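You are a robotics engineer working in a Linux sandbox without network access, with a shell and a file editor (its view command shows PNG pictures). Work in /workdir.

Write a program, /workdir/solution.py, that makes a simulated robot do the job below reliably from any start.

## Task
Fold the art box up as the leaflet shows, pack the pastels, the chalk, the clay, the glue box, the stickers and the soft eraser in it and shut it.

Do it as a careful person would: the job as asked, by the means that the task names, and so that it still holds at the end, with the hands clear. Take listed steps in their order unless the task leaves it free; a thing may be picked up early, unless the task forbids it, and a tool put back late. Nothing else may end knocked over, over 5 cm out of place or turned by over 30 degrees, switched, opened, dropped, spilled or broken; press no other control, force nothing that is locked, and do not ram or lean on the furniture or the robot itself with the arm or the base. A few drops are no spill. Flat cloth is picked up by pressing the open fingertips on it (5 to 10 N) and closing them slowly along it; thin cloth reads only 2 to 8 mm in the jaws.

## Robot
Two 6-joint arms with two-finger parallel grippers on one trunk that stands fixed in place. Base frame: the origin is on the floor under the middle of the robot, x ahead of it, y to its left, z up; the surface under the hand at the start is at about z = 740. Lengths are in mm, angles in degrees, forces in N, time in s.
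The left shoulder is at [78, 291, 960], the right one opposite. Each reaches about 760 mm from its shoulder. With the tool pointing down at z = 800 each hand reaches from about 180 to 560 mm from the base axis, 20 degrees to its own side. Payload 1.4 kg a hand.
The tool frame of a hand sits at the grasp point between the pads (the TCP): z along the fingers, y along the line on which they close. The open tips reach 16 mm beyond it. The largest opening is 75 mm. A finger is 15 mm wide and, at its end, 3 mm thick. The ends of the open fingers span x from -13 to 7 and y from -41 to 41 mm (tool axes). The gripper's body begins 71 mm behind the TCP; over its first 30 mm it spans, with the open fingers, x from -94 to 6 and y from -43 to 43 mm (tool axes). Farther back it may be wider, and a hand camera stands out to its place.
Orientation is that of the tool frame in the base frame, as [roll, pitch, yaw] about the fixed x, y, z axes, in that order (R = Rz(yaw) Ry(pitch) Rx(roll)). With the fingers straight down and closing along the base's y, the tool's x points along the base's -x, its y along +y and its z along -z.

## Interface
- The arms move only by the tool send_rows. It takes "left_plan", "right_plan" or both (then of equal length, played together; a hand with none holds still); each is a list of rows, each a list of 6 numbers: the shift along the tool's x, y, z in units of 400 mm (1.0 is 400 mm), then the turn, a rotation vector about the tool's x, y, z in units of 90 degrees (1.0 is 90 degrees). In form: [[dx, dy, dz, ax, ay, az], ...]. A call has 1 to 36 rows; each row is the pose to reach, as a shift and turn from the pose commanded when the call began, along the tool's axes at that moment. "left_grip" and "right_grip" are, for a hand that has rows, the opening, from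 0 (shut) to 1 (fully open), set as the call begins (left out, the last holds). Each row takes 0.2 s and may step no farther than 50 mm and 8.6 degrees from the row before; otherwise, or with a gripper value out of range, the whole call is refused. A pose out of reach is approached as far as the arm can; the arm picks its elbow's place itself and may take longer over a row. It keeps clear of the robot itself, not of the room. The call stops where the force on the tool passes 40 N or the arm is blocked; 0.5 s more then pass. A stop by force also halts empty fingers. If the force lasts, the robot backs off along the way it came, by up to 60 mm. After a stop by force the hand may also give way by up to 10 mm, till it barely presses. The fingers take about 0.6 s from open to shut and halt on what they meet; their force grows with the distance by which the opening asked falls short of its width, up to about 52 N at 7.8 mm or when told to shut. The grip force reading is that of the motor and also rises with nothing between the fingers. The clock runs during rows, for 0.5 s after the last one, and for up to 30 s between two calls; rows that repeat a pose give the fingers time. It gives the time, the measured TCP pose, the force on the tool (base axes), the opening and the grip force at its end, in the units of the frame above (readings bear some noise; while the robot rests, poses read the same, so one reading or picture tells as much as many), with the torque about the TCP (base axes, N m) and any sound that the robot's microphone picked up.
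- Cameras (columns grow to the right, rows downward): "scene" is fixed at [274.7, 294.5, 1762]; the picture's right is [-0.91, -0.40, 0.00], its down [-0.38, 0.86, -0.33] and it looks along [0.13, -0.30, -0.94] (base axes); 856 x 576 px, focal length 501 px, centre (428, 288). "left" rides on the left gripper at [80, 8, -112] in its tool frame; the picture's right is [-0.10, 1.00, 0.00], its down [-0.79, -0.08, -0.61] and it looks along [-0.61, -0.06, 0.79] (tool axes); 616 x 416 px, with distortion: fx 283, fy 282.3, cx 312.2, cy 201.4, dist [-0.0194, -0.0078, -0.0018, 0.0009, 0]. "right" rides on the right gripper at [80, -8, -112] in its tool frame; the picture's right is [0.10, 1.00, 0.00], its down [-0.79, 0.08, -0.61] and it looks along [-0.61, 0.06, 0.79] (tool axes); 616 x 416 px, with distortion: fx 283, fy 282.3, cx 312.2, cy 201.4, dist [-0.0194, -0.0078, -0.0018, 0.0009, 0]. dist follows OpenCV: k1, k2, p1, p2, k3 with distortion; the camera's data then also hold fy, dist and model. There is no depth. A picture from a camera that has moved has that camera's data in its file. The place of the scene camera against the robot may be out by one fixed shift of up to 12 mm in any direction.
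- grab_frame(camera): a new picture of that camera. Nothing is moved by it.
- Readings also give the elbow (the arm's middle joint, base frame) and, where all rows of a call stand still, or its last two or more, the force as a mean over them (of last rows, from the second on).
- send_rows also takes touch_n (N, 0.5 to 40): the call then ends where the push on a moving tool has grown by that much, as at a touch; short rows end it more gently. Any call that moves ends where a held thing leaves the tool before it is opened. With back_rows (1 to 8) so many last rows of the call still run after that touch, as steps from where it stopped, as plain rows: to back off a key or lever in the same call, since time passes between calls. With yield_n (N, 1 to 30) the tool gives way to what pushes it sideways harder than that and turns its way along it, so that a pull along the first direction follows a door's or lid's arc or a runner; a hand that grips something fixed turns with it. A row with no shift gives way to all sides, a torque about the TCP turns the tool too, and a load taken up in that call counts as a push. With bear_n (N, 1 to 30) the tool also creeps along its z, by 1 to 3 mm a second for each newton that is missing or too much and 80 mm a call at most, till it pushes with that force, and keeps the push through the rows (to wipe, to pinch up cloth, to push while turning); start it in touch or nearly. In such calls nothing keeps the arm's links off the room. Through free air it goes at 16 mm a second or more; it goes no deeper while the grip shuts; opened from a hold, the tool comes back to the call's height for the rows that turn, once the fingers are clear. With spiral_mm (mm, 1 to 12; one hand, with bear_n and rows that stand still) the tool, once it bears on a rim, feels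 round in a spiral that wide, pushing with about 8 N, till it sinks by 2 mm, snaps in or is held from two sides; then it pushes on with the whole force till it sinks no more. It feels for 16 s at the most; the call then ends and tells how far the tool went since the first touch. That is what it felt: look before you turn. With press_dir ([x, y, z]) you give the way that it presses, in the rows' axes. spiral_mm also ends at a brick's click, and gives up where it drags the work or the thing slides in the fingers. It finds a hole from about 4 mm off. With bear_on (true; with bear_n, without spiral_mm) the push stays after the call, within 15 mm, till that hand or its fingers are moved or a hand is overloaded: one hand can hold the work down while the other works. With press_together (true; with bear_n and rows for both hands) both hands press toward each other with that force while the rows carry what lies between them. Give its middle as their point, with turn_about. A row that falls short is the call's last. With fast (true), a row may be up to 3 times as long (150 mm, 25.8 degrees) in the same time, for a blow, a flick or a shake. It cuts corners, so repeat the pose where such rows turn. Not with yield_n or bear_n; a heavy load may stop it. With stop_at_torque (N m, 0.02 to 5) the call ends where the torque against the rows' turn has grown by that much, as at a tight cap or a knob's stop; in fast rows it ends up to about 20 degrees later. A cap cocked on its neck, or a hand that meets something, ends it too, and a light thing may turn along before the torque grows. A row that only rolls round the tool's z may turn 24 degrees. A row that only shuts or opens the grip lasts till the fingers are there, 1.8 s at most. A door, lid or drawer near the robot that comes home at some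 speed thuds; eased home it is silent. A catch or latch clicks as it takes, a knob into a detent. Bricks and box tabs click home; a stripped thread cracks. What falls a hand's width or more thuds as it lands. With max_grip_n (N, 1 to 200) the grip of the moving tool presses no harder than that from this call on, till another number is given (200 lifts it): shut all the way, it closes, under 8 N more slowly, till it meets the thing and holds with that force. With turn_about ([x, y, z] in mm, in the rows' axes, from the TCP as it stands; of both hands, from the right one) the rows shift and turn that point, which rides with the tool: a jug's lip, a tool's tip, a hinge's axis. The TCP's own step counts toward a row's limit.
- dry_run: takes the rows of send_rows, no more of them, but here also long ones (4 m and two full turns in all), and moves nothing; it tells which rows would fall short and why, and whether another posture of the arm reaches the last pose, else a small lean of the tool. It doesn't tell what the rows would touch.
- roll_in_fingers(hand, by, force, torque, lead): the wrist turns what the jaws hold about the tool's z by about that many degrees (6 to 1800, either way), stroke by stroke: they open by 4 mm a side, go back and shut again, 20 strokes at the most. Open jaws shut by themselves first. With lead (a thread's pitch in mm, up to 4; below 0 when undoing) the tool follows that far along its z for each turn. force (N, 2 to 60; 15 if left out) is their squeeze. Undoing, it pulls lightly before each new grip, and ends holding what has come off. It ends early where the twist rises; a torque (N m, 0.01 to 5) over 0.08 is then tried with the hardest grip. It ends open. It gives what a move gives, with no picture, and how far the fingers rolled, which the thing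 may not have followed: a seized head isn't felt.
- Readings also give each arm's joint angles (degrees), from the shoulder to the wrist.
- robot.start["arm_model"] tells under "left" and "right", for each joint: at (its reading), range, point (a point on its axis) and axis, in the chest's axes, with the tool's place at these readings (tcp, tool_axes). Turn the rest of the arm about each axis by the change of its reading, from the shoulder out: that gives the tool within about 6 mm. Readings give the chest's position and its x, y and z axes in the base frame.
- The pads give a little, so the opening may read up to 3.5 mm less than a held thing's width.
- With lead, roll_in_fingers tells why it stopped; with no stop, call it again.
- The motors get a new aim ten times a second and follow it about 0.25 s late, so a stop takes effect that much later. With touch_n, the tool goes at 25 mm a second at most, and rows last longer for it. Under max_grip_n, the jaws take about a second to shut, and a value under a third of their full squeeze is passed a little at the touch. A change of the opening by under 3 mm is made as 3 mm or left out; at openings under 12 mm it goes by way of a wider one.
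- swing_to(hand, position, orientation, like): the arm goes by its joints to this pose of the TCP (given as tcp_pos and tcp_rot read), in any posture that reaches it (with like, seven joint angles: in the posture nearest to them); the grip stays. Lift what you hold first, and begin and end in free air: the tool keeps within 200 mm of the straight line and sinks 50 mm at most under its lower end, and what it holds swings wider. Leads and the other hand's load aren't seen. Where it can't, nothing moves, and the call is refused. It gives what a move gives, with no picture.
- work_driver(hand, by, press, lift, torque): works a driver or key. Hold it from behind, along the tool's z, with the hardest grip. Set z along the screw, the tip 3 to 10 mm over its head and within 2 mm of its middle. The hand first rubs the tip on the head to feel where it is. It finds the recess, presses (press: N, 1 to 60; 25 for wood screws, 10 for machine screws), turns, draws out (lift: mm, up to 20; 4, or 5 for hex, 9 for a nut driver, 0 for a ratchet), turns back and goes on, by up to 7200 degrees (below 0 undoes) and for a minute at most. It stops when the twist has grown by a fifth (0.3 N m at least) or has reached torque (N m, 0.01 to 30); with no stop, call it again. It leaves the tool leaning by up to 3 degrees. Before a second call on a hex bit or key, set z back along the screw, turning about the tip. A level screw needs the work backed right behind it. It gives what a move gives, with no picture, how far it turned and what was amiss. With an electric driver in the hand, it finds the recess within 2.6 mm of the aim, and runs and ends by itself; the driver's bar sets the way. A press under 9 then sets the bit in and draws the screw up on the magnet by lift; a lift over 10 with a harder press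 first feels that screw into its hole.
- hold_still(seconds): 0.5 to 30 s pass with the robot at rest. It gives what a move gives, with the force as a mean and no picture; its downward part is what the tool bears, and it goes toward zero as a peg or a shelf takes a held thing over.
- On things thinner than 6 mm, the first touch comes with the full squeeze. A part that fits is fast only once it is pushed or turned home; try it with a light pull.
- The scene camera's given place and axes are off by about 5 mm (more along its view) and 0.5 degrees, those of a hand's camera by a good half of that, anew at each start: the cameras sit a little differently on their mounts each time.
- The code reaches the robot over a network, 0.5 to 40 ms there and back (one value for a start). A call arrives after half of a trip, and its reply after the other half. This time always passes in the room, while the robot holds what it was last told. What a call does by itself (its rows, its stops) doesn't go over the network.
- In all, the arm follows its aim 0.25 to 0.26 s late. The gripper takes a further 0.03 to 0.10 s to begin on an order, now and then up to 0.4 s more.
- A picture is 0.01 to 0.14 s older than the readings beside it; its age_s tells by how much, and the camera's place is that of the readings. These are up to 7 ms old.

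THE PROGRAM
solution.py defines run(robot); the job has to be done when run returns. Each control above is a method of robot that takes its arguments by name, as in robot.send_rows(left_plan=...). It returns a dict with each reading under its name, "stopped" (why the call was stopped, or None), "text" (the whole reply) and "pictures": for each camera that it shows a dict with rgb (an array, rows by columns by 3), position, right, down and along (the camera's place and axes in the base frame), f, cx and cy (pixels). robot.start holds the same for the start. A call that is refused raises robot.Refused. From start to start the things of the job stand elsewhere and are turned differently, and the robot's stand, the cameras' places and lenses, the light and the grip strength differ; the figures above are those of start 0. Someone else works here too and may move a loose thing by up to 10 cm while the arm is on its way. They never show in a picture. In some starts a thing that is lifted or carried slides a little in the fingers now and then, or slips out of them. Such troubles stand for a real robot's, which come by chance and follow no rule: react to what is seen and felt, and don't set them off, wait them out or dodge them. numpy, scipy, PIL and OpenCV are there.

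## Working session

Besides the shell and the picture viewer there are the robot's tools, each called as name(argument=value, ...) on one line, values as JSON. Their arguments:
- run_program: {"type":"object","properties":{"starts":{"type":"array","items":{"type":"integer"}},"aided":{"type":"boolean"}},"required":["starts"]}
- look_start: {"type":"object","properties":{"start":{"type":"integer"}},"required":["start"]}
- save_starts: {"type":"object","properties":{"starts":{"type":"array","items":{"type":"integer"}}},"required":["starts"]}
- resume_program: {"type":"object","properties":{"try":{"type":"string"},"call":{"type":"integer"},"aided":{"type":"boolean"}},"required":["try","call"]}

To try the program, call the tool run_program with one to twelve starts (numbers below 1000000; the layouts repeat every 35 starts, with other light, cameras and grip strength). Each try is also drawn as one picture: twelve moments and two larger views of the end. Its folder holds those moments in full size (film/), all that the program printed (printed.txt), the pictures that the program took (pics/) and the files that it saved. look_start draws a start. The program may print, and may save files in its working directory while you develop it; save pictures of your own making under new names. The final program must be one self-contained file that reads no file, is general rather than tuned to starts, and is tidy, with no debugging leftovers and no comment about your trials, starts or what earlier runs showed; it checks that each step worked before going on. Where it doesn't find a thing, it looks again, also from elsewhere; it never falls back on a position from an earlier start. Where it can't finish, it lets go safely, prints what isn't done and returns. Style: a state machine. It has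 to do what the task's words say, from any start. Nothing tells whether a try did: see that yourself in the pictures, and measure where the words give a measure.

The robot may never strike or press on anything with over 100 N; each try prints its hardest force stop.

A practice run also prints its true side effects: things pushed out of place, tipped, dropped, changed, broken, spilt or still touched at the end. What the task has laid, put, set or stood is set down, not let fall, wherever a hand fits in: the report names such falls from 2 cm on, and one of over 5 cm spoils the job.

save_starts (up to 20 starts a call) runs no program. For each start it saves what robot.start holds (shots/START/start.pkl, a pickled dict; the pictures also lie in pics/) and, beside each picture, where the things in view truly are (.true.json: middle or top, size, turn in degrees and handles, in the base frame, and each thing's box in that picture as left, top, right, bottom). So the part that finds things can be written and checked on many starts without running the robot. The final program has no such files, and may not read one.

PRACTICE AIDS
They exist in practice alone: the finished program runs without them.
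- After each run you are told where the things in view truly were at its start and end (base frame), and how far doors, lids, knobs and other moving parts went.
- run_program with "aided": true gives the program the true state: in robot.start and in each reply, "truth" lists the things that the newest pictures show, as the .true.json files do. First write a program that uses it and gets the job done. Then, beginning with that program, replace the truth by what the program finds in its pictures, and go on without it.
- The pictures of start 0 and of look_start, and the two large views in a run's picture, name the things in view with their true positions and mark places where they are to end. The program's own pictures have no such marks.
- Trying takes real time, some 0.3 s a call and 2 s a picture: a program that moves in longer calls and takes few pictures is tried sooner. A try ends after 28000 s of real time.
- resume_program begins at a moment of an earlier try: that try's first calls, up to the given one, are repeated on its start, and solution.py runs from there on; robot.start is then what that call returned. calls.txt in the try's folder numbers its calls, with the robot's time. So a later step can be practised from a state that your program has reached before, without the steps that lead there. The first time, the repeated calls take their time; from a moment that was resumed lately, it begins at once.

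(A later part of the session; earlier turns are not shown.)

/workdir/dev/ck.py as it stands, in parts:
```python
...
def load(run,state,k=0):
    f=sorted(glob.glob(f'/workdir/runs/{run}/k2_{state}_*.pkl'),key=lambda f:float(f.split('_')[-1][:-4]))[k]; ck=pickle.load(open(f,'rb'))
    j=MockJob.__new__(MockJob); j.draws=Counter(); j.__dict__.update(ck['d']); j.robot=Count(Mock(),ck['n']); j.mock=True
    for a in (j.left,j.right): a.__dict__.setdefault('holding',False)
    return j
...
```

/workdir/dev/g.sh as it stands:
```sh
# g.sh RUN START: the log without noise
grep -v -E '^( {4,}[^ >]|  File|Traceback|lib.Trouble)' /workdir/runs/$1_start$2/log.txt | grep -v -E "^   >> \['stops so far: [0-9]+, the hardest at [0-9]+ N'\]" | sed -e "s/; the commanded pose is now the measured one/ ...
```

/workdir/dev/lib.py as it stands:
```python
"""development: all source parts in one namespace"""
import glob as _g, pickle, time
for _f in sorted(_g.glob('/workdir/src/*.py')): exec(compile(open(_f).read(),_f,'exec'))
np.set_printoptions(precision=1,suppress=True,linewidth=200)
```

```bash
cd /workdir; cat src/k_job.py
```

```text
# ---------------------------------------------------------------- the job

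WORK_PLACE, PACKING_PLACE = on_table(408, -50, -20), on_table(380, -20, 10)  # where both arms reach best
NEARLY = np.array([30, 7])  # how near the blank has to be drawn to a place

# what each thing is to lie on, or where it is to lie in the box (x, y, yaw)
PACKING = {'pastels': (-35, 30, 0), 'chalk': 'pastels', 'clay': (-35, -35, 0), 'glue box': (49, 0, 90),
           'stickers': 'glue box', 'soft eraser': 'clay'}

SIDES = dict(near=(0, 110), far=(0, 110))
FRONT_EARS = dict(far_front_ear=(-60, 120), near_front_ear=(-60, 120))
BACK_EARS = dict(near_back_ear=(-60, 120), far_back_ear=(-60, 120))
FRONT = dict(front=(0, 95), top=(0, 90), inner=(0, 100))
LID = dict(back=(0, 92), lid=(0, 95), flap=(-10, 110), near_wing=(0, 110), far_wing=(0, 110))

# For each state: how often it may be entered, the state to go on with after trouble in it, the creases that
# have to be measured again then, and what is left undone if the job ends in it.
State = namedtuple('State', 'patience fallback creases undone')
UNFOLDED, UNSHUT = 'the box is not folded up, nothing is packed and it is not shut', 'the box is not shut'
STATES = {
    'survey': State(4, 'survey', {}, UNFOLDED),
    'plan_work': State(5, 'plan_work', {}, UNFOLDED),
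    'drag_blank': State(14, 'plan_work', {}, UNFOLDED),
    'hook_side': State(5, 'drag_blank', SIDES, UNFOLDED),
    'carry_blank': State(5, 'drag_blank', SIDES, UNFOLDED),
    'raise_sides': State(10, 'raise_sides', SIDES, UNFOLDED),
    'front_ears': State(16, 'front_ears', FRONT_EARS, UNFOLDED),
    'raise_front': State(6, 'front_ears', {'front': (0, 80), **FRONT_EARS}, UNFOLDED),
    'roll_front': State(4, 'roll_front', FRONT, UNFOLDED),
    'lock_front': State(4, 'roll_front', FRONT, UNFOLDED),
    'back_ears': State(10, 'back_ears', BACK_EARS, UNFOLDED),
    'raise_lid': State(4, 'raise_lid', LID, UNFOLDED),
    'fold_wings': State(20, 'fold_wings', LID, UNFOLDED),
    'fold_flap': State(8, 'fold_flap', LID, UNFOLDED),
    'set_box': State(9, 'set_box', LID, UNSHUT),
    'pack': State(28, 'pack', {}, UNSHUT),
    'lower_lid': State(4, 'fold_wings', LID, UNSHUT),
    'tuck_flap': State(4, 'check_lid', LID, UNSHUT),
    'press_lid': State(4, 'check_lid', LID, UNSHUT),
    'check_lid': State(10, 'check_lid', LID, UNSHUT),
    'recover': State(20, None, {}, None),
}


class Job(Mover):
    """The job as a state machine: each state is a method that gives the name of the next."""
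    stops = None  # the places to which the blank is still to be drawn; it is hooked at the last
    place = along = None  # where the tray is made, and where its front wall is hooked
    box_set = False  # whether the box is in its best place for the things as they lie
    filled = False  # whether all things are packed
    closing = None  # the left hand's path for shutting the lid

    def __init__(self, robot):
        super().__init__(robot)
        self.visits, self.working = Counter(), 'survey'

    def step(self, state):
        """Runs a state and gives the next one, or None at the end."""
        self.visits[state] += 1
        self.working = self.working if state == 'recover' else state
        if self.visits[state] > STATES[state].patience:
            return self.give_up()
        try:
            return getattr(self, state)()
        except (Trouble, self.robot.Refused) as trouble:
            print(f'{state}: {trouble}')
            return 'recover'

    def free_hands(self):
        self.hold, self.pressing = None, False
        loads = [self.let_go(arm) for arm in (self.right, self.left)]
        for arm in (self.right, self.left, self.right):
            with contextlib.suppress(NoWay):
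                self.rest(arm)
        return [load.name for load in loads if load]

    def recover(self):
        """Frees the hands after trouble and looks how things stand."""
        state, dropped = STATES[self.working], self.free_hands()
        if self.working == 'survey':
            self.reset(1)
            return 'survey'
        try:
            self.look(2.5 * ON_TABLE, **state.creases)
        except Lost:
            self.seek_box()
            self.look(2.5 * ON_TABLE, **state.creases)
        if state.creases:
            self.inspect(self.left if self.locked else self.right, **state.creases)
        for name in dropped:
            self.find_again(name, looks=2)
        return state.fallback

    def give_up(self):
        with contextlib.suppress(Trouble, self.robot.Refused):
            self.free_hands()
        print(f'Not done: {STATES[self.working].undone}.')
        if STATES[self.working].undone == UNSHUT and self.unpacked():
            print(f'Not packed: {", ".join(self.unpacked())}.')

    def in_the_way(self, floors, margin=14):
        """The things that the box would meet in these places."""
        rim = rim_of(placed(self.box))[::3]
        rim = np.vstack([app(floor, rim) for floor in floors])
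        return [name for name in THINGS if name in self.blocks and self.blocks[name].room(rim, 0).min() < margin]

    def passing(self, stops):
        """The places through which the blank passes on its way by some stops."""
        return [blend(a, b, part) for a, b in zip([self.box.floor] + stops, stops) for part in np.linspace(0, 1, 7)[1:]]

    def can_drag(self, stops):
        there = copy.copy(self)
        with contextlib.suppress(NoWay):
            for stop in stops:
                for _ in range(3):
                    if (gap(there.box.floor, stop) > NEARLY).any():
                        there.box = there.box.but(there.plan_drag(stop)[0][-1])
            return (gap(there.box.floor, stops[-1]) <= NEARLY).all()
        return False

    def plan_stops(self, start):
        """The stops on the blank's way to where it is hooked, with a detour if that spares moving a thing."""
        here, rim = self.box.floor, rim_of(placed(self.box))[::3]
        detours = [pose(blend(here, start, 0.5)[:3, 3] + [x, y, 0], blend(here, start, turn)[:3, :3])
                   for x, y in itertools.product(range(-100, 101, 25), range(-120, 121, 40)) for turn in (0.25, 0.5, 0.75, 1)]
        detours = [T for T in detours if self.table.depth(app(T, [0, 50, 0])) > 50 and self.table.room(app(T, rim), 0).min() > 10]

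        def cost(stops):
            met = [self.blocks[name] for margin in (5, 22) for name in self.in_the_way(self.passing(stops), margin)]
            bother = sum(60 + min(stretch(arm, block.pose[:3, 3]) for arm in (self.left, self.right)) for block in met)
            return bother + sum(120 + gap(a, b) @ [1, 3] for a, b in zip([here] + stops, stops))

        routes = sorted([[start]] + [[T, start] for T in detours], key=cost)
        return next((stops for stops in routes[:8] if len(stops) == 1 or self.can_drag(stops)), [start])

    def work_places(self, along):
        """The places (worth, pose, things in the way, along) for making the tray, with its front hooked at along."""
        table, choices = self.table, tray_ways(along)
        places = np.array([on_table(*p) for p in itertools.product(range(370, 476, 15), range(-194, 63, 16), range(-40, 1, 5))])
        slack = self.left.solve(places[:, None] @ np.array(carry_path(np.eye(4), np.eye(4))))[1].min(1)
        for ways in choices:
            places, slack = places[slack > 2], slack[slack > 2]
            slack = np.minimum(slack, np.max([self.right.solve(places[:, None] @ poses_of(way.path))[1].min(1) for way in ways], 0))
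        rim = rim_of(placed(self.box))[::3]
        for place, worth in zip(places[slack > 2], np.minimum(slack[slack > 2], 7)):
            dragged = np.vstack([app(blend(self.box.floor, place, part), rim) for part in (0.25, 0.5, 0.75, 1)])
            room = min(table.room(dragged[-len(rim):], -10).min(),
                       table.depth(app(place, [(-10, -87, 0), (-10, 87, 0), (along - 20, -215, 0)])).min())
            overhang = max(-table.depth(app(place, [(-101, -87, 0), (-101, 87, 0)])).min(), 0)
            if room > 12:
                rooms = {name: block.room(dragged, 0).min() for name, block in self.blocks.items() if name in THINGS}
                crowded = {name for name in rooms if rooms[name] < 22}.union(self.cramping(place, along))
                room = min([room, 36] + [rooms[name] for name in rooms if name not in crowded])
                tight = max(270 - app(place, [-101, -87, 0])[0], 0) + max(45 - table.depth(app(place, [0, 84, 0])), 0) / 2
                worth += room / 6 - overhang / 10 - tight / 2 - along / 30 - gap(place, WORK_PLACE) @ [0.04, 0.2] - 4 * len(crowded)
                yield worth, place, crowded, along

    def cramping(self, place, along):
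        """The things that would be in the right hand's way as it makes the tray at a place."""
        low = low_sweep(along)
        return [name for name in THINGS if name in self.blocks and self.blocks[name].room(app(place, low[:, :3]), low[:, 3]).min() < 14]

    def plan_work(self):
        """Chooses where the blank is to be hooked and where the tray is to be made, and clears that place."""
        for arm in (self.left, self.right):
            self.rest(arm)
            self.grip(arm, OPEN)
        places = sorted((option for along in FRONT_HOOKS for option in self.work_places(along)), key=lambda option: -option[0])
        for _, self.place, crowded, self.along in places[:120]:
            cleared = copy.copy(self)
            cleared.box = self.box.but(self.place)
            cleared.blocks = {name: block for name, block in self.blocks.items() if name not in crowded}
            if all(cleared.best_way(self.right, ways) for ways in tray_ways(self.along)[::-1]):
                starts = [(shift, pose(shift * self.table.pose[:3, 0]) @ self.place) for shift in range(-36, 49, 12)]
                ease, start = max(((cleared.hooking(start, 23) - abs(shift) / 8, start) for shift, start in starts), key=lambda pair: pair[0])
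                if ease > -np.inf:
                    self.stops = self.plan_stops(start)
                    names = [name for name in THINGS if name in self.in_the_way(self.passing(self.stops), 22) + self.cramping(self.place, self.along)]
                    self.log('work', self.place[:2, 3], round(yaw_of(self.place)), [(*T[:2, 3].round().astype(int).tolist(), round(yaw_of(T))) for T in self.stops], crowded, names, self.along)
                    self.clear_away(names)
                    return 'drag_blank'
        raise Trouble('there is no room to fold the box')

    def clear_away(self, names, floors=()):
        """Puts things aside, out of the box's way through these places and to its work place."""
        floors = [self.box.floor, *floors, *self.passing(self.stops), self.place, self.place @ pose([0, -70, 0])]
        boxes = [self.box.but(floor) for floor in floors]
        while names:
            name, *names = sorted(names, key=lambda name: not self.plan_move(name, self.free_spots(name, boxes)))
            self.park(name, boxes)

    def off_edge(self, point, margin):
        """Whether a fingertip that hooks card at a point comes down well on the table or else well beside it."""
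        return abs(self.table.depth(point) - 5) > margin

    def hooking(self, floor, margin):
        """How easily the hands can take the blank up at a place and carry it to the work place; -inf if not at all."""
        there = copy.copy(self)
        there.box = self.box.but(floor)
        if (self.off_edge(app(floor, SIDE_EDGE[:3, 3]), margin) and there.room_for(there.box) > -8
                and there.margin(self.left, carry_path(floor, self.place), 20, skip=[*PANELS, 'partner']).min() > 2):
            return (there.best_way(self.right, far_press_ways()) or [-np.inf])[0]
        return -np.inf

    def creased(self):
        """Whether both sides stand far enough off the table for a finger to raise them."""
        return self.box.angles['far'] > 8 and self.box.angles['near'] > 40

    def drag_blank(self):
        """Draws the flat blank to where it is to be hooked."""
        for arm in (self.left, self.right):
            self.rest(arm)
        self.look(2.5 * ON_TABLE)
        if self.creased():
            return 'raise_sides'
        if (gap(self.box.floor, self.stops[-1]) < NEARLY).all() and self.hooking(self.box.floor, 11) > -np.inf:
            self.stops = self.stops[-1:]
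            return 'hook_side'
        if len(self.stops) > 1 and (gap(self.box.floor, self.stops[0]) < NEARLY).all():
            self.stops.pop(0)
        floors, poses = self.plan_drag(self.stops[0])
        self.log('drag', len(floors), len(poses), floors[-1][:2, 3].round(), round(yaw_of(floors[-1])))
        if self.in_the_way(floors[1:], 5):
            self.clear_away(self.in_the_way(floors[1:], 5), floors)
        else:
            self.drag_box(floors, poses, min(7 + self.visits['drag_blank'], 12))
        return 'drag_blank'

    def hook_side(self):
        """The right hand holds the far side down; the left turns the blank up by the near side, which creases both."""
        left, right = self.left, self.right
        self.hold_down(right, self.choose(right, far_press_ways()).path, 0)
        if self.box.angles['near'] < 50:
            self.hook(left, SIDE_HOOK)
            self.go({left: left.pose @ CENTRING}, {left: 0}, stride=5, wait=4, max_grip_n=200)
        else:
            self.slip_over(left, self.box['near'] @ SIDE_GRIP)
            self.grip(left, 0, max_grip_n=200)
            self.follow(left, [Box(about_far(turn), {'near': angle})['near'] @ SIDE_GRIP for turn, angle in ((10, 48), (23, 26))], stride=10)
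        self.rep('side', left)
        if left.opening < 1:
            raise Trouble('the near side is not in the jaws')
        grip = inv(self.box.floor) @ left.pose
        self.follow(left, [turned_up(grip, turn) for turn in (7, 14, 21, 27)], wait=1)
        self.follow(left, [turned_up(grip, turn) for turn in (21, 14, 9)])
        self.lift_off(right, 30)
        flat = self.box.but(far=22, near=25)
        self.box = flat.but(flat.floor @ about_far(30))
        self.rest(right)
        self.box = flat
        return 'carry_blank'

    def carry_blank(self):
        """Sets the blank down in its place and folds the near side over."""
        left, ends = self.left, (self.box.floor, self.place @ pose([-9, 0, 0]))
        path = carry_path(*ends)
        self.go({left: path[0]})
        self.go({left: path[1:5] + [up(path[5], 20)]}, turn=5)
        self.go({left: path[5]}, stride=4, wait=1)
        self.rep('landed', left)
        path = carry_path(*ends, np.clip(left.pose[2, 3] - path[5][2, 3] - 4, 0, 15))
        self.go({left: path[6:9]}, wait=1)
        self.go({left: path[9:-1]}, wait=1)
        self.grip(left, 30, 4)
        self.box = self.box.but(self.place, near=60, far=18)
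        self.go({left: path[-1]})
        self.approach(left, FLOOR_PRESS, OPEN)
        self.inspect(self.right, 2.5 * ON_TABLE, near=(30, 90), far=(0, 40))
        return 'raise_sides' if self.creased() else 'drag_blank'

    def hold_tray(self):
        """Holds the floor down, after putting aside any thing that has been moved into the way."""
        names = list(self.strays.intersection(self.cramping(self.place, self.along) + self.in_the_way([self.place], 10)))
        self.strays = frozenset()
        if names:
            self.free_hands()
            self.clear_away(names)
        self.hold_floor(self.place)

    def raise_sides(self):
        self.hold_tray()
        side = next((side for side in ('far', 'near') if self.box.angles[side] < 80), None)
        if side is None:
            return 'front_ears'
        way, back = side_push_paths(self.box, side)
        self.approach(self.right, way, 40)
        self.follow(self.right, way[1], wait=1)
        self.follow(self.right, way[2:], stride=8, wait=2)
        self.follow(self.right, back, stride=8)
        self.box = self.box.but(**{side: 89, side + '_front_ear': -38, side + '_back_ear': -38})
        self.inspect(self.right, **{side: (20, 110), side + '_front_ear': (-60, 10)})
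        return 'raise_sides'

    def front_ears(self):
        self.hold_tray()
        ear = next((ear for ear in ('far_front_ear', 'near_front_ear') if self.box.angles[ear] < 72), None)
        if ear is None:
            return 'raise_front'
        self.fold(self.right, ear, ear_ways(self.box, ear), dwell=30)
        self.inspect(self.right, **{ear: (-40, 120)})
        return 'front_ears'

    def raise_front(self):
        self.hold_tray()
        paths = [front_hook_path(along) for along in sorted((-30, *FRONT_HOOKS), key=lambda along: abs(along - self.along))
                 if self.off_edge(app(self.box.floor, [along - 5, -203, 0]), 12)]
        paths = [path for path in paths if self.margin(self.right, self.box.floor @ poses_of(path), HOOK_OPENING).min() > 0]
        path = paths[(self.visits['raise_front'] - 1) % len(paths)] if paths else front_hook_path(self.along)
        self.hook(self.right, path)
        self.follow(self.right, [pose(shift) @ path[-1].pose for shift in ([0, -25, 0], [0, -50, 40])], stride=10)
        self.box = self.box.but(front=44)
        self.inspect(self.right, front=(0, 80))
        return 'roll_front' if self.box.angles['front'] > 25 else 'raise_front'

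    def roll_front(self):
        self.hold_tray()
        right, paths = self.right, roll_paths(self.box)
        self.approach(right, paths[0][0], 60)
        self.follow(right, paths[0][0][1])
        self.follow(right, paths[0][0][2:], stride=10)
        for path, opening in paths[1:]:
            self.follow(right, path, opening, stride=8)
        return 'lock_front'

    def lock_front(self):
        """Squeezes the inner wall upright, so that its tabs find their slots, and presses them home."""
        right, self.heard = self.right, ''
        self.follow(right, [clamp_step(29, -13, 3, -78), clamp_step(29, -5, 3, -81)], 0, turn=2, wait=2, max_grip_n=200)
        self.follow(right, clamp_step(29), 0, turn=3, wait=4, max_grip_n=6)
        self.follow(right, clamp_step(36, 0, 14), stride=6, wait=1)
        self.rep('slid', right)
        y = app(inv(self.box.floor) @ right.pose, TIP)[1] + 1
        self.follow(right, [clamp_step(30, y=y - 1), clamp_step(-12, y=y)], 16, wait=1, max_grip_n=200)
        self.follow(right, clamp_step(-10, y=y), 0, wait=3)
        self.follow(right, [clamp_step(-2, 0, force, y) for force in (4, 25)], stride=8, wait=2)
        self.rep('pressed', right)
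        self.follow(right, [clamp_step(-2, y=y), clamp_step(-50, y=y)])
        self.box = self.box.but(front=90, top=85, inner=95, near=90, far=90, near_front_ear=90, far_front_ear=90)
        if 'click' not in self.heard:
            raise Trouble('the tabs have not clicked home')
        self.locked = True
        return 'back_ears'

    def back_ears(self):
        self.hold_front()
        ear = next((ear for ear in ('near_back_ear', 'far_back_ear') if self.box.angles[ear] < 75), None)
        if ear is None:
            return 'raise_lid'
        self.sweep(self.left, self.choose(self.left, sweep_ways(self.box, ear)))
        self.box = self.box.but(**{ear: 92})
        self.inspect(self.left, **{ear: (-40, 120)})
        return 'back_ears'

    def raise_lid(self):
        self.hold_front()
        box = placed(self.box).but(back=0)
        courses = [(-abs(flap) / 10, course(box.but(tilted(box.floor, 14), back=-3), dict(back=92, flap=flap), dict(back=30, flap=0), box.floor))
                   for flap in (0, -10, 10)]
        self.fold(self.left, 'flap', [fold_way('flap', grip, *c) for grip in FLAP_GRIPS for c in courses])
        self.inspect(self.left, back=(0, 60))
        return 'fold_wings' if self.box.angles['back'] > 15 else 'raise_lid'

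    def fold_wings(self):
        self.hold_front()
        wing = next((wing for wing in ('near_wing', 'far_wing') if self.box.angles[wing] < 81), None)
        if wing is None:
            return 'fold_flap'
        box, way = placed(self.box), 1 if wing == 'far_wing' else -1
        grips = [pinch(36, 48 * way, slant * way, camera) for slant in (45, 60, 80) for camera in (1, -1)]
        courses = [(end / 10 - 6 * (end < 157) - abs(last - 40) / 10,
                    course(box, {'back': last, 'flap': -12 * (end > 150), wing: end}, {'back': 30, 'flap': 0, wing: let_go_at(end)}))
                   for last in (25, 47, 70) for end in ((157, 110, 90) if box.angles[wing] < 40 else (157, 152))]
        self.fold(self.left, wing, [fold_way(wing, grip, *c) for grip in grips for c in courses], dwell=30)
        self.inspect(self.left, back=(5, 60), **{wing: (0, 110)})
        return 'fold_wings'

    def fold_flap(self):
        self.hold_front()
        courses = [((end - 150) / 3 + last / 10, course(placed(self.box), dict(back=last, flap=end), dict(back=30, flap=let_go_at(end))))
                   for end in (150, 140, 130, 120) for last in (10, 20, 35)]
        self.fold(self.left, 'flap', [fold_way('flap', grip, *c) for grip in FLAP_GRIPS for c in courses])
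        self.inspect(self.left, back=(5, 60), flap=(0, 110))
        return 'set_box' if self.box.angles['flap'] > 55 else 'fold_flap'

    def set_box(self):
        """Slides the box, with what is in it, to where both hands reach into it and it can be shut."""
        if self.filled:
            return 'lower_lid'
        self.hold_front()
        back = inv(self.box.floor)
        contents = {name: self.blocks.pop(name) for name in THINGS if name in self.blocks and self.box.holds(self.blocks[name])}
        try:
            self.choose(self.left, closing_ways(self.box), PACKING_PLACE)
        finally:
            self.blocks.update({name: Block(self.box.floor @ back @ block.pose, block.size) for name, block in contents.items()})
        self.box_set = True
        return 'pack'

    def slots(self, name, spare=False):
        """The places (worth, pose) in the box for a thing: its own, or else (and with spare) any that is free."""
        block, slot, floor = self.blocks[name], PACKING[name], self.box.floor @ pose([0, 0, CARD / 2])
        others = {key: other for key, other in self.blocks.items() if key != name and key in THINGS}
        tops = {key: other.pose @ pose([0, 0, other.size[2] / 2]) for key, other in others.items()
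                if self.packed(key) and lies_flat(other, self.things(but=key))}
        own = [tops[slot]] if slot in tops else [] if slot in THINGS else [floor @ pose([*slot[:2], 0], Rz(slot[2]))]
        grid = itertools.product(range(-70, 71, 10), range(-50, 61, 10), (0, 90))
        anywhere = [*tops.values(), *(floor @ pose([x, y, 0], Rz(yaw)) for x, y, yaw in grid)]
        for bases, clearance in (([] if spare else own, 3), (anywhere, 12), (anywhere, 3)):
            laid = [Block(base @ pose([0, 0, block.size[2] / 2]), block.size) for base in bases]
            free = [spot.pose for spot in laid if self.inside(spot) and all(
                other.room(spot.outline(), 0).min() > (3 if other.top() < spot.bottom() + 2 else clearance) for other in others.values())]
            if free:
                break
        return [(-sum(gap(T, base)[0] for base in own) / 10, T @ pose(R=Rz(yaw)))
                for T in free[::len(free) // 30 + 1] for yaw in range(0, 360, 90 if name == 'stickers' else 180)]

    def inside(self, block):
        """Whether a thing lies in the box, under its rim and clear of where the wings and the flap go."""
        corners = app(inv(self.box.floor), block.corners())
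        return ((corners > [-94, -74, -5]) & (corners < [94, 87, 49])).all()

    def packed(self, name):
        """Whether a thing is in the box; one that lies aslant has to be well down in it."""
        block = self.blocks.get(name)
        return block is not None and self.inside(block) and (lies_flat(block, self.things(but=name)) or block.top() < TABLE + 36)

    def unpacked(self):
        return [] if self.filled else [name for name in PACKING if not self.packed(name)]

    def pack(self):
        """Packs one thing: if there is one, one that can be picked up as it lies."""
        self.release_front()
        self.look()
        for name in THINGS.keys() - self.blocks.keys():
            with contextlib.suppress(Trouble):
                self.find_again(name)
        names = [name for name in self.unpacked() if name in self.blocks]
        if not self.unpacked():
            self.filled, self.blocks = True, {'table': self.table}
            return 'lower_lid'
        if not names:
            return self.give_up()
        ready = [name for name in names if PACKING[name] not in names]
        options = [(name, self.slots(name)) for name in ready]
        if not any(self.plan_move(*option) for option in options):
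            if not self.box_set and self.visits['set_box'] < 5 and any(map(self.can_lift, ready)):
                return 'set_box'
            options += [(name, self.slots(name, spare=True)) for name in ready]
        self.box_set = False
        for name, slots in sorted(options, key=lambda option: not self.plan_move(*option)):
            if self.move_thing(name, slots):
                return 'pack'
        self.park(names[self.visits['pack'] % len(names)], [self.box, self.box.but(PACKING_PLACE)])
        return 'pack'

    def lower_lid(self):
        """Pushes the lid over till its wings are in the box and its flap lies on the right hand's inner finger."""
        left, right, raised = self.left, self.right, 2 + len(LID_RAISING)
        self.rest(left)
        self.hold_front()
        self.closing = path = self.choose(left, closing_ways(self.box)).path
        self.approach(left, path, 0)
        self.follow(left, path[1], wait=1)
        self.follow(left, path[2:raised], stride=12, wait=20)
        self.grip(right, HORN_OPENING)
        self.hold, horn = None, horn_step(HORN_LEANS[0], 8, 1.5, 5)
        self.follow(right, [clamp_step(12), horn_step(HORN_LEANS[0], 6), horn], stride=8, wait=1)
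        self.follow_both(path[raised:raised + len(LID_LOWERING)], horn, stride=8, wait=1)
        self.box = self.box.but(back=90, lid=62)
        self.look(back=(60, 92), lid=(20, 95))
        if self.box.angles['lid'] < 54:
            raise Trouble('the lid does not come down')
        return 'tuck_flap'

    def tuck_flap(self):
        """Stands the shoehorn up, so that the flap slides down it into the box as the lid is pushed on."""
        self.follow(self.right, [horn_step(lean) for lean in HORN_LEANS], turn=4, wait=1)
        self.follow(self.left, self.closing[-1 - len(LID_TUCKING):-1], stride=5, wait=2)
        self.box = self.box.but(lid=82, flap=100)
        self.look(lid=(45, 95))
        self.rep('tucked', self.left)
        if self.box.angles['lid'] < 74:
            raise Trouble('the flap does not go in')
        return 'press_lid'

    def press_lid(self):
        """Draws the shoehorn out and presses the lid home."""
        left, (far, steep) = self.left, HORN_LEANS
        T, out = inv(self.box.floor) @ left.pose, horn_step(far).pose
        home = up(T, 55 - app(T, TIP)[2])
        self.follow_both(Step(up(T, -8), (0, 0, -7)), [horn_step((far + steep) / 2), out, out @ pose([0, 0, -35])],
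                         {self.right: HORN_OPENING + 5}, stride=8, turn=6)
        self.rep('out', left)
        self.follow(left, Step(home, (0, 0, -9)), stride=6, wait=25)
        self.rep('pressed', left)
        self.box = self.box.but(lid=90, flap=90)
        self.follow(left, [home, up(home, 15)], stride=3)
        self.lift_off(left)
        return 'check_lid'

    def check_lid(self):
        """Looks whether the lid stays shut with the hands clear, and presses it again if it stands ajar."""
        self.inspect((self.left, self.right)[self.visits['check_lid'] % 2], back=(0, 92), lid=(0, 100))
        for arm in (self.right, self.left):
            self.rest(arm)
        ajar = 180 - self.box.angles['back'] - self.box.angles['lid']
        if ajar < 4:
            print('The box is folded up, packed and shut.')
            return None
        if ajar > 17:
            self.inspect(self.left, **LID)
            return 'fold_wings'
        spot = app(self.box.but(back=88, lid=94)['lid'], [130, 0, -CARD / 2])
        options = [(arm, pokes(arm, [spot], *stance)[0]) for stance in STANCES for arm in (self.left, self.right)]
        arm, T = max(options, key=lambda option: min(self.margin(option[0], [option[1], up(option[1], 60)], 0).min(), 10))
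        self.travel(arm, up(T, 60), 0)
        self.go({arm: [up(T, 30), T, Step(T, 12 * DOWN)]}, stride=5, wait=25)
        self.go({arm: [T, up(T, 15), up(T, 60)]}, stride=3)
        return 'check_lid'


def run(robot):
    job, state = Job(robot), 'survey'
    while state:
        state = job.step(state)
```

```bash
cd /workdir; sh dev/g.sh 081 2323 200 | head -80; cat dev/q32.py; cat dev/rv.py; ls runs/081_start2323 | head -80
```

```text
blank [ 446.8 -113.1] 5.4 err [-3.2 -4.1] -0.6 offsets [ 0.3  0.7 -0.   2.6  0.7 -1.2 -0.4 -1.9  0.1 -0.1 -0.2] [ 0.4  0.   0.4 -1.2  1.3 -1.9 -2.4 -3.3 -1.1  0.1 -0.3]
things [('past', (292, 99, 6, 17)), ('glue', (352, 41, 2, 20)), ('stic', (-4, -5, 0, 20)), ('chal', (310, 91, 5, 21)), ('clay', (-2, -3, 1, 18)), ('soft', (-4, -4, 4, 16))]
table [300.   -2.6] -0.5 [(array([-0., -1.,  0.]), np.float64(524.850095771327))]
== plan_work at call 69, 112 s, cpu 27.7
work [400. -98.] -15 [(400, -98, -15)] set() [] 0
== drag_blank at call 71, 115 s, cpu 4.3
SNAP 0 look 0.75 [ 447. -113.] 6 err [ 0.5 -0.4  0.1] tilt 0 
drag 9 2 [400. -98.] -15
  poked: l tip [ -2.3 280.6   1.5] err [-0.4  0.7  0.1] [-0.   0.2  0. ] F [-1.   0.2  8.3] w 0.0
  poked: r tip [  -2.8 -115.     1.1] err [-1.  -0.6 -0.3] [-0.2  0.2 -0.1] F [0.  0.2 8.9] w 0.0
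  OFF right [47.8  9.7] call 84 [ 18.   35.9 111.7  31.1  89.4   1.7] [ 18.8  38.3 113.9  35.7  86.6   2.4]
  drawn: l tip [ 61.1 278.1   1.1] err [-1.1  0.8 -0.3] [ 0.2  0.2 -0.3] F [-4.4  0.5  9.5] w 0.0
  drawn: r tip [-92.5 -78.7   2. ] err [16.1 -0.6  0.7] [-0.1 -3.2 -0.2] F [ 6.5 -1.9  7.4] w 0.0
SNAP 1 look 0.66 [ 410. -100.] -13 err [2.1 2.2 0.4] tilt 0 
== drag_blank at call 85, 142 s, cpu 1.2
SNAP 2 look 0.73 [ 408. -101.] -13 err [0.4 0.6 0.3] tilt 0 
== hook_side at call 90, 146 s, cpu 0.3
plan 7
  side: l tip [-104.7   18.    96.7] err [ 7.9 -3.7  8.3] [-0.8 -2.  -0.3] F [ 3.7 -1.7  0.5] w 2.0
  OFF left [18.4  3.3] call 103 [ 53.9  14.4 109.7  13.7  84.7 -55.7] [ 53.2  14.8 108.6  11.3  85.3 -55.6]
== carry_blank at call 106, 183 s, cpu 0.2
  landed: l tip [-110.5   18.2   32.7] err [ 8.1 -2.6 10.5] [-0.1 -1.9 -0.2] F [-0.7  0.   4.3] w 2.0
SNAP 3 near far 0.73 [401. -94.] -15 err [ 1.4  2.7 -0.3] tilt 0 far=18 near=55
  evidence [[68.0, 89.0], [56.0, 58.0]]
== raise_sides at call 115, 199 s, cpu 0.5
SNAP 4 far far_front_ear 0.60 [397. -94.] -15 err [ 0.2  1.6 -0.1] tilt 0 far=90 ffe=-36
  evidence [[65.0, 104.0], [30.0, 35.0]]
== raise_sides at call 127, 237 s, cpu 0.7
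  moved clay [619. 212.] [534.  91.]
SNAP 5 near near_front_ear 0.64 [395. -93.] -16 err [-2.6  1.6 -0.5] tilt 0 near=92/88 nfe=-40
  evidence [[76.0, 129.0], [33.0, 63.0]]
== raise_sides at call 135, 254 s, cpu 0.8
  found clay [620.8 211.5 749. ] err [3.4 0.1 0. ] 1 (75, 30, 18) tilt 0 views 6
  pick clay left [148.5  37. ]
  found clay [618.8 211.  749. ] err [ 1.4 -0.4  0. ] -1 (75, 30, 18) tilt 0 views 2
  pick clay left [2.1 2.1]
  at clay: l tip [133.2 354.4   7.8] err [0.3 0.7 3.4] [-0.1 -0.2 -0.2] F [-0.3 -0.1 -0.5] w 56.0
  lifted: l tip [129.2 354.4  36.4] err [-3.6  0.6 -8. ] [-0.2  1.1  0.1] F [-2.8 -0.4 -0.1] w 29.4
CARRY depth 307 247 247 top 81
  put: l tip [ 34.9 439.    2.6] err [-2.2 -0.7 -1.4] [ 0.2  0.7 -0.3] F [1.5 1.  1.6] w 29.4
  found clay [547.8 317.4 749. ] err [4.4 0.1 0. ] 1 (75, 30, 18) tilt 0 views 2
  put clay [3.4 1.4]
  OFF left [119.3  18.9] call 170 [ 35.7  41.1 104.6  11.3  60.4 -63.1] [ 35.8  48.9 109.   17.8  66.3 -64.7]
== front_ears at call 170, 307 s, cpu 2.2
plan 12
  grip: r tip [ 129.5 -116.1   35.8] err [2.5 1.8 2.4] [ 0.3 -0.5 -0.2] F [-1.1 -0.5  1.1] w 2.0
  bent: r tip [ 81.7 -48.5  34.2] err [ 4.2 -0.9  0.8] [-0.3 -0.8  0.2] F [ 1.3 -0.9  1.1] w 2.0
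SNAP 6 far_front_ear 0.57 [394. -94.] -16 err [-2.9  1.6 -0.1] tilt 0 near=92/88 ffe=86
  evidence [[44.0, 65.0]]
== front_ears at call 180, 334 s, cpu 0.6
plan -26
  grip: r tip [-127.1 -116.1   35.7] err [0.8 0.1 1.4] [-0.3 -0.5 -0.5] F [-0.1  2.8  0.9] w 2.4
  bent: r tip [-55.6 -97.1  34.9] err [4.4 0.8 2.9] [-0.2 -1.3 -0.9] F [1.2 0.3 1.5] w 2.0
  lost 0.55
SNAP 7 near_front_ear 0.36 [393. -96.] -16 err [-3.1 -0.1 -0.1] tilt 0 nfe=43/29
  evidence [[24.0, 55.0]]
SNAP 8 near_front_ear 0.60 [394. -96.] -16 err [-2.   0.  -0.1] tilt 0 nfe=31
  evidence [[66.0, 126.0]]
== front_ears at call 196, 354 s, cpu 1.8
plan 5 (array([408., -96.]), -16)
  lost 0.46
SNAP 9 look 0.41 [397. -92.] -16 err [ 0.4  4.6 -0.1] tilt 0 nfe=31/29
  grip: r tip [ -79.4 -119.6   33.9] err [0.2 0.5 0.4] [ 0.1 -0.1  0.1] F [ 1.1 -0.8  2.5] w 2.0
  bent: r tip [-78.8 -51.5  34.2] err [-1.2 -3.9  0.6] [-0.4  0.5 -0.6] F [-1.1 -1.3  1.5] w 2.0
  lost 0.49
SNAP 10 near_front_ear 0.45 [394. -91.] -16 err [-2.1  4.3 -0.2] tilt 0 nfe=66/85
  evidence [[32.0, 69.0]]
  lost 0.51
  moved glue box [ 783. -345.] [ 803. -345.]
SNAP 11 near_front_ear 0.42 [394. -91.] -16 err [-1.9  4.2 -0.3] tilt 0 nfe=84
  evidence [[35.0, 77.0]]
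SNAP 12 near_front_ear 0.62 [394. -91.] -16 err [-2.   4.3 -0.2] tilt 0 nfe=85
  evidence [[68.0, 110.0]]
== front_ears at call 222, 403 s, cpu 4.1
== raise_front at call 222, 403 s, cpu 0.0
  lost 0.53
SNAP 13 front 0.53 [393. -93.] -16 err [-2.4  1.9 -0.3] tilt 0 front=44
  evidence [[56.0, 102.0]]
== roll_front at call 232, 424 s, cpu 1.0
== lock_front at call 241, 438 s, cpu 0.1
import sys,pickle,cv2,numpy as np
R=pickle.load(open(f'/workdir/runs/{sys.argv[1]}/views.pkl','rb')); print(len(R),[r['cam'][0] for r in R])
ims=[cv2.resize(np.ascontiguousarray(R[int(k)]['pic']['rgb'][:,:,::-1]),(616,416)) for k in sys.argv[2:]]
cv2.imwrite('/tmp/a.png',np.vstack([np.hstack(ims[i:i+2]) for i in range(0,len(ims),2)]))
"""views rebuilt from a snap"""
from harness2 import *
def views_of(f):
    d=pickle.load(open(f,'rb')); out=[]; cams={}
    for r in d['raw']:
        m=r['mirror']; side=r['cam']; arm=None
        if side!='scene':
            arm=Arm(side,m); arm.q,arm.reported,arm.command,arm.opening=r['arms'][side]
        cam=arm.camera if arm else Camera('scene'); cam.mount,cam.wood,err=d['cal'][cam.name]
        if arm: arm.kin=Kinematics(side,err)
        v=View(cam,r['pic'],r['balls']); v.raw=r; out.append(v)
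    return d,out
def snaps(pattern,state):
    for run in sorted(glob.glob(f'/workdir/runs/{pattern}')):
        cur=None
        for l in open(run+'/log.txt'):
            if l.startswith('=='): cur=l.split()[1]
            if l.startswith('SNAP') and cur==state and os.path.exists(f:=f'{run}/snap_{int(l.split()[1]):02d}.pkl'): yield run.split('/')[-1],f
calls.txt
film
film.png
k2_back_ears_451.60.pkl
k2_back_ears_470.30.pkl
k2_back_ears_493.00.pkl
k2_carry_blank_182.60.pkl
k2_drag_blank_115.30.pkl
k2_drag_blank_141.80.pkl
k2_fold_flap_681.00.pkl
k2_fold_wings_523.20.pkl
k2_fold_wings_559.30.pkl
k2_fold_wings_614.70.pkl
k2_fold_wings_646.60.pkl
k2_fold_wings_681.00.pkl
k2_front_ears_307.10.pkl
k2_front_ears_334.40.pkl
k2_front_ears_354.40.pkl
k2_front_ears_402.70.pkl
k2_hook_side_146.50.pkl
k2_lock_front_437.80.pkl
k2_pack_1330.20.pkl
k2_pack_1722.80.pkl
k2_pack_2122.00.pkl
k2_pack_2521.20.pkl
k2_pack_2937.80.pkl
k2_pack_3340.30.pkl
k2_pack_718.40.pkl
k2_pack_755.50.pkl
k2_pack_787.10.pkl
k2_pack_849.70.pkl
k2_plan_work_111.50.pkl
k2_raise_front_402.70.pkl
k2_raise_lid_493.00.pkl
k2_raise_sides_199.00.pkl
k2_raise_sides_236.60.pkl
k2_raise_sides_254.40.pkl
k2_recover_1322.90.pkl
k2_recover_1718.60.pkl
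k2_recover_2112.60.pkl
k2_recover_2510.60.pkl
k2_recover_2927.70.pkl
k2_recover_3330.10.pkl
k2_roll_front_423.50.pkl
k2_set_box_712.00.pkl
log.txt
pics
printed.txt
snap_00.pkl
snap_00.png
snap_01.pkl
snap_01.png
snap_02.pkl
snap_02.png
snap_03.pkl
snap_03.png
snap_04.pkl
snap_04.png
snap_05.pkl
snap_05.png
snap_06.pkl
snap_06.png
snap_07.pkl
snap_07.png
snap_08.pkl
snap_08.png
snap_09.pkl
snap_09.png
snap_10.pkl
snap_10.png
snap_11.pkl
snap_11.png
snap_12.pkl
snap_12.png
snap_13.pkl
snap_13.png
snap_14.pkl
snap_14.png
snap_15.pkl
snap_15.png
```

```bash
cd /workdir/dev; cat > q33.py <<'E'
import sys,pickle,glob,numpy as np
np.set_printoptions(precision=2,suppress=True)
for run in sorted(glob.glob('/workdir/runs/081_*')+glob.glob('/workdir/runs/078_*')+glob.glob('/workdir/runs/075_*')):
    try: d=pickle.load(open(run+'/snap_00.pkl','rb'))
    except Exception as e: print(run,e); continue
    print(run[-13:], {k:np.round(v[1],2).tolist() for k,v in d['cal'].items()})
E
python3 q33.py; cat harness2.py
```

```text
075_start2104 {'scene': [0.14, -0.27], 'left': [0.14, -0.28], 'right': [0.14, -0.27]}
075_start2107 {'scene': [0.17, -0.23], 'left': [0.17, -0.27], 'right': [0.17, -0.23]}
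075_start2118 {'scene': [0.22, -0.35], 'left': [0.2, -0.32], 'right': [0.19, -0.33]}
075_start2120 {'scene': [0.24, -0.38], 'left': [0.26, -0.38], 'right': [0.25, -0.39]}
075_start2122 {'scene': [0.23, -0.41], 'left': [0.25, -0.42], 'right': [0.23, -0.4]}
075_start2125 {'scene': [0.24, -0.37], 'left': [0.19, -0.32], 'right': [0.19, -0.32]}
075_start2126 {'scene': [0.18, -0.28], 'left': [0.21, -0.31], 'right': [0.21, -0.31]}
075_start2129 {'scene': [0.31, -0.43], 'left': [0.21, -0.4], 'right': [0.24, -0.4]}
075_start2130 {'scene': [0.2, -0.33], 'right': [0.2, -0.32], 'left': [0.15, -0.33]}
075_start2131 {'scene': [0.16, -0.29], 'left': [0.16, -0.3], 'right': [0.15, -0.29]}
075_start2132 {'scene': [0.21, -0.33], 'left': [0.19, -0.3], 'right': [0.19, -0.32]}
075_start2133 {'scene': [0.18, -0.36], 'left': [0.19, -0.35], 'right': [0.25, -0.39]}
078_start2206 {'scene': [0.18, -0.31], 'left': [0.07, -0.27], 'right': [0.24, -0.35]}
078_start2209 {'scene': [0.26, -0.38], 'left': [0.2, -0.35], 'right': [0.22, -0.33]}
078_start2210 {'scene': [0.23, -0.33], 'left': [0.18, -0.31], 'right': [0.22, -0.33]}
078_start2212 {'scene': [0.2, -0.3], 'left': [0.17, -0.3], 'right': [0.17, -0.3]}
078_start2214 {'scene': [0.26, -0.38], 'left': [0.25, -0.37], 'right': [0.24, -0.37]}
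078_start2215 {'scene': [0.23, -0.35], 'left': [0.26, -0.35], 'right': [0.22, -0.33]}
078_start2216 {'scene': [0.26, -0.35], 'left': [0.27, -0.4], 'right': [0.27, -0.38]}
078_start2221 {'scene': [0.2, -0.32], 'left': [0.21, -0.35], 'right': [0.21, -0.34]}
078_start2224 {'scene': [0.23, -0.37], 'left': [0.22, -0.34], 'right': [0.23, -0.36]}
078_start2226 {'scene': [0.2, -0.36], 'left': [0.2, -0.33], 'right': [0.21, -0.33]}
078_start2244 {'scene': [0.2, -0.29], 'left': [0.22, -0.34], 'right': [0.19, -0.29]}
078_start2247 {'scene': [0.18, -0.3], 'left': [0.17, -0.33], 'right': [0.13, -0.25]}
081_start2310 {'scene': [0.19, -0.37], 'left': [0.2, -0.39], 'right': [0.27, -0.43]}
081_start2312 {'scene': [0.2, -0.3], 'left': [0.2, -0.31], 'right': [0.17, -0.32]}
081_start2313 {'scene': [0.26, -0.34], 'left': [0.14, -0.27], 'right': [0.2, -0.32]}
081_start2316 {'scene': [0.24, -0.39], 'left': [0.25, -0.39], 'right': [0.24, -0.4]}
081_start2318 {'scene': [0.26, -0.36], 'right': [0.26, -0.36], 'left': [0.25, -0.36]}
081_start2322 {'scene': [0.2, -0.31], 'left': [0.22, -0.32], 'right': [0.22, -0.33]}
081_start2323 {'scene': [0.2, -0.34], 'left': [0.19, -0.32], 'right': [0.2, -0.34]}
081_start2324 {'scene': [0.26, -0.41], 'left': [0.3, -0.42], 'right': [0.29, -0.37]}
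081_start2325 {'scene': [0.24, -0.35], 'left': [0.21, -0.31], 'right': [0.25, -0.32]}
081_start2334 {'scene': [0.2, -0.31], 'left': [0.21, -0.33], 'right': [0.14, -0.25]}
081_start2338 {'scene': [0.24, -0.37], 'left': [0.25, -0.38], 'right': [0.19, -0.34]}
081_start2344 {'scene': [0.26, -0.39], 'left': [0.27, -0.38], 'right': [0.25, -0.36]}
"""development only: truth-based look, checkpoints, snapshots"""
from lib import *
import re,glob,os,json,traceback
CAL25={'left':[0.24,0.26,0.29,-0.64,1.06,-2.56],'right':[0.29,-0.18,0.8,-1.46,0.75,2.89]}
LOG=[None]
def log(*a):
    if LOG[0] is None: LOG[0]=open('log.txt','w')
    print(*a,file=LOG[0],flush=True)
NAME={'art box':'floor','art box left side':'near','art box right side':'far','art box left front ear':'near_front_ear','art box right front ear':'far_front_ear',
'art box left back ear':'near_back_ear','art box right back ear':'far_back_ear','art box front wall':'front','art box wall top':'top','art box inner wall':'inner','art box back wall':'back',
'art box lid':'lid','art box lid flap':'flap','art box left lid wing':'near_wing','art box right lid wing':'far_wing'}
SHORT={n:''.join(w[0] for w in n.split('_')) if '_' in n else n for n in PANELS}
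class Count:
    def __init__(s,r,n): s.r=r; s.n=n; s.last=n; s.start=r.start; s.Refused=r.Refused
    def __getattr__(s,k):
        f=getattr(s.r,k)
        def g(**a):
            o=f(**a); s.n+=1
            if k!='grab_frame': s.last=s.n
            return o
        return g
def floor_from(T,prev):
    b=T.get('art box')
    if not b: return prev
    B=on_table(*b['centre'][:2],b['yaw']); P=[((0,0),b['centre'][:2])]
    if b['tilt']>2: return None
    for n,t in T.items():
        k=NAME.get(n)
        if k in('near','far','front','back'): P.append((PANELS[k].hinge,t['pivot'][:2]))
        if k=='lid' and 'art box back wall' in T: P.append(((0,86.6+53.1*cos(T['art box back wall']['now'])),t['pivot'][:2]))
        if k=='flap' and 'art box back wall' in T and 'art box lid' in T:
            a=T['art box back wall']['now']; P.append(((0,86.6+53.1*cos(a)+163.1*cos(a+T['art box lid']['now'])),t['pivot'][:2]))
    if len(P)<3: return B
    a=np.array([complex(*p[0]) for p in P]); c=np.array([complex(*p[1]) for p in P]); z=np.sum((c-c.mean())*np.conj(a-a.mean())); z/=abs(z); o=c.mean()-z*a.mean()
    return on_table(o.real,o.imag,np.degrees(np.angle(z)))
def mirror_truth(T,m):
    if m==1 or not T: return T or []
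    out=[]
    for t in T:
        t=dict(t); t['name']=t['name'].replace('left','@').replace('right','left').replace('@','right')
        for k in ('centre','pivot'):
            if k in t: t[k]=[t[k][0],-t[k][1],t[k][2]]
        if 'yaw' in t: t['yaw']=wrap(180-t['yaw'])
        out.append(t)
    return out
class Dev:
    log=staticmethod(log); mock=False
    def note(s,r):
        super().note(r); s.t=r['time_s']
        extra=[l for l in r.get('text','').split('\n') if l and not re.match(r'(left|right)_[a-z_ ]+: |chest|time_s|head pan|stops so far|(left|right) joints allow',l)]
        if extra: log('   >>',extra)
        return r
    def go(s,paths,openings=(),**k):
        for a,p in paths.items():
            m=s.margin(a,[x.pose for x in steps(p)],dict(openings).get(a,a.opening),skip=PANELS).min()
            if m<3-6*(a.load is not None): log('  CLOSE',a.side,round(m),app(inv(s.box.floor)@steps(p)[-1].pose,TIP))
        return super().go(paths,openings,**k)
    def play(s,commands,*a,**k):
        super().play(commands,*a,**k)
        for arm in commands:
            g=gap(arm.command,arm.reported)
            if not s.mock and g[0]>15 and not s.touching(arm): log('  OFF',arm.side,g,'call',s.robot.n,arm.q,arm.plain.inverse(arm.command)[0])
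    def touching(s,arm): return gap(arm.goal,arm.pose)[0]<12
    def route(s,a,*k):
        r=super().route(a,*k)
        if r[1]<0: log('  route',a.side,round(r[1]))
        if a.load is not None:
            P=a.kin.forward(r[0])[:,:3,3]; d=s.table.depth(P); log('CARRY depth',round(d[0]),round(d.min()),round(d[-1]),'top',round(P[:,2].max()-TABLE))
        return r
    def snap(s,tag,views=None,note=''):
        if s.mock: return
        views=views or [s.see(c) for c in (s.scene,s.left.camera,s.right.camera)]
        seen={t['name']:t for v in views for t in v.raw['truth']}; ims=[]
        for v in views:
            im=np.ascontiguousarray(v.raw['pic']['rgb'][:,:,::-1]); px=visible_edges(s.box,v).pixels if note else np.zeros((0,2))
            if not v.camera.arm:
                p=app(s.box.floor,[0,50,30]); u=v.project(p); k=v.focal[0]/np.linalg.norm(p-v.pose[:3,3])*1.0
                im=cv2.warpAffine(im,np.array([[1/k,0,308-u[0]/k],[0,1/k,208-u[1]/k]]),(616,416),flags=cv2.INTER_CUBIC); px=(px-u)/k+[308,208]
            for p in px: cv2.circle(im,tuple((p*16).astype(int)),14,(0,0,255),-1,cv2.LINE_AA,4)
            ims.append(im)
        im=np.hstack(ims); cv2.putText(im,f'{s.n} {tag}',(5,25),0,.8,(0,0,255),2); cv2.imwrite(f'snap_{s.n:02d}.png',im)
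        ang={NAME[n]:t['now'] for n,t in seen.items() if 'now' in t and n in NAME}; b=seen.get('art box'); Bt=floor_from(seen,None)
        if note: pickle.dump(dict(raw=[v.raw for v in views],before=s.before,box=s.box,cal={c.name:(c.mount,c.wood,c.arm and c.arm.kin.errors) for c in (s.scene,s.left.camera,s.right.camera)}),open(f'snap_{s.n:02d}.pkl','wb'))
        e='' if Bt is None else untwist(inv(s.shift@Bt)@s.box.floor)[[0,1,5]]
        log('SNAP',s.n,tag,note,s.box.floor[:2,3].round(),round(yaw_of(s.box.floor)),'err',e,'tilt',b and b['tilt'],' '.join(f"{SHORT[n]}={v:.0f}"+(f"/{ang[n]:.0f}" if n in ang and abs(ang[n]-v)>2.5 else '' if n in ang else '?') for n,v in s.box.angles.items() if n in tag.split() or abs(ang.get(n,v)-v)>2.5)); s.n+=1
    def look(s,*a,**k):
        if s.mock: return
        s.before=(s.box,a,k); super().look(*a,**k); s.snap(' '.join(k) or 'look',s.views,f'{borne_out(s.box,s.views):.2f}')
    def inspect(s,arm,*a,**k):
        if s.mock: return s.face_panels(arm,k)
        return super().inspect(arm,*a,**k)
    def hover(s,arm,T,o):
        if s.mock: s.see=lambda c:None
        return super().hover(arm,T,o)
    def notice_moves(s,views): return False if s.mock else super().notice_moves(views)
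    def find_again(s,name,views=(),looks=0):
        if s.mock: return looks and s.face_thing(min((s.left,s.right),key=lambda a:gap(a.pose,s.blocks[name].pose)[0]),name)
        super().find_again(name,views,looks)
    def found(s,name,views,b):
        t={t['name']:t for v in views for t in v.raw['truth']}.get(name)
        pickle.dump(dict(raw=[v.raw for v in views],poses=[v.pose for v in views],wood=[v.camera.wood for v in views],name=name,box=s.box,blocks=s.things(name),before=s.blocks.get(name),shift=s.shift),open(f'thing_{s.robot.n:03d}.pkl','wb'))
        if t and b: log('  found',name,b.pose[:3,3],'err',b.pose[:3,3]-app(s.shift,t['centre']),round(wrap(yaw_of(b.pose)-t['yaw'],90 if name=='stickers' else 180)),b.size,'tilt',t.get('tilt'),'views',len(views))
    def rep(s,tag,a,off=TIP):
        T=a.pose; B=s.box.floor; log(f'  {tag}: {a.side[0]} tip',app(inv(B)@T,off),'err',B[:3,:3].T@(app(T,off)-app(a.goal,off)),np.degrees(B[:3,:3].T@logr(T[:3,:3]@a.goal[:3,:3].T)),'F',B[:3,:3].T@a.force,'w',a.opening)
    def see(s,cam):
        balls=[a.kin.balls(a.q,a.opening) for a in (s.left,s.right)]; balls=[np.concatenate(p) for p in zip(*balls)]
        g=s.robot.grab_frame(camera=cam.name); p=g['pictures'][cam.name]; p=p if s.mirror==1 else reflected(p); v=View(cam,p,balls)
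        v.raw=dict(cam=cam.arm.side if cam.arm else 'scene',pic=p,balls=balls,q=v.q,truth=mirror_truth(g.get('truth'),s.mirror),mirror=s.mirror,arms={a.side:(a.q,a.reported,a.command,a.opening) for a in (s.left,s.right)}); return v
    def recover(s):
        if s.mock: raise RuntimeError('recover')
        return super().recover()
    def record(s,views): pickle.dump([v.raw for v in views],open('views.pkl','wb'))
    def survey(s):
        r=super().survey()
        if r!='survey':
            import shots; n=int(os.getcwd().split('start')[-1]); T={t['name']:t for t in mirror_truth(list(shots.truth(n%35).values()),s.mirror)}; b=T['art box']; s.shift=s.box.floor@inv(floor_from(T,None))
            log('blank',s.box.floor[:2,3],round(yaw_of(s.box.floor),1),'err',s.box.floor[:2,3]-b['centre'][:2],round(wrap(yaw_of(s.box.floor)-b['yaw']),1),'offsets',s.left.kin.errors,s.right.kin.errors)
            log('things',[(k[:4],(*(s.blocks[k].pose[:2,3]-T[k]['centre'][:2]).round().astype(int).tolist(),round(wrap(yaw_of(s.blocks[k].pose)-T[k]['yaw'],90 if k=='stickers' else 180)),s.blocks[k].size[2]) if k in s.blocks and k in T else k in s.blocks) for k in THINGS])
            log('table',s.table.pose[:2,3],round(yaw_of(s.table.pose),1),s.table.walls)
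        return r
class DevJob(Dev,Job): pass
View.__getstate__=lambda v:{k:x for k,x in v.__dict__.items() if k not in('blue','hue','card','blank','raw')}
def launch(robot,stop=None,cls=DevJob):
    t=robot.start.get('time_s',0); ck=None; mock=type(robot).__name__=='Mock'
    if t>0:
        best=min(glob.glob('/workdir/runs/*/k2_*.pkl'),key=lambda f:(round(abs(float(f.split('_')[-1][:-4])-t),1),-os.path.getmtime(f)))
        ck=pickle.load(open(best,'rb')); log('resume',best,t)
    if ck is None:
        j=cls(Count(robot,0)); state=getattr(j,'first','survey')
    else:
        j=cls.__new__(cls); j.__dict__.update(visits=Counter(),working='survey',draws=Counter()); j.__dict__.update(ck['d']); j.robot=Count(robot,ck['n']); state=ck['state']
        if j.table is not None and j.table.clearance.shape!=GRID.shape[:2]: j.table.clearance=np.pad(j.table.clearance,((GRID.shape[0]-len(j.table.clearance),0),(0,0)),'edge')
    j.n=0; j.mock=mock; robot_job[0]=j
    import lib; lib.print=lambda *a:log('PRINT',*a)
    try:
        while state and state!=stop:
            t0=time.process_time()
            state=j.step(state) if state in STATES else getattr(j,state)()
            if not mock: pickle.dump(dict(d={k:v for k,v in j.__dict__.items() if k not in('robot','views','see')},n=j.robot.last,state=state),open(f'k2_{state}_{j.t:.2f}.pkl','wb'))
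            log(f'== {state} at call {j.robot.last}, {j.t:.0f} s, cpu {time.process_time()-t0:.1f}')
            if j.visits['recover']>MAXREC: break
    except Exception:
        log(''.join(traceback.format_exc().splitlines(True)[3:]))
        if mock: raise
MAXREC=5
robot_job=[None]
def _copy(v):
    o=View.__new__(View); o.__dict__.update(v.__dict__); return o
View.__copy__=_copy
```

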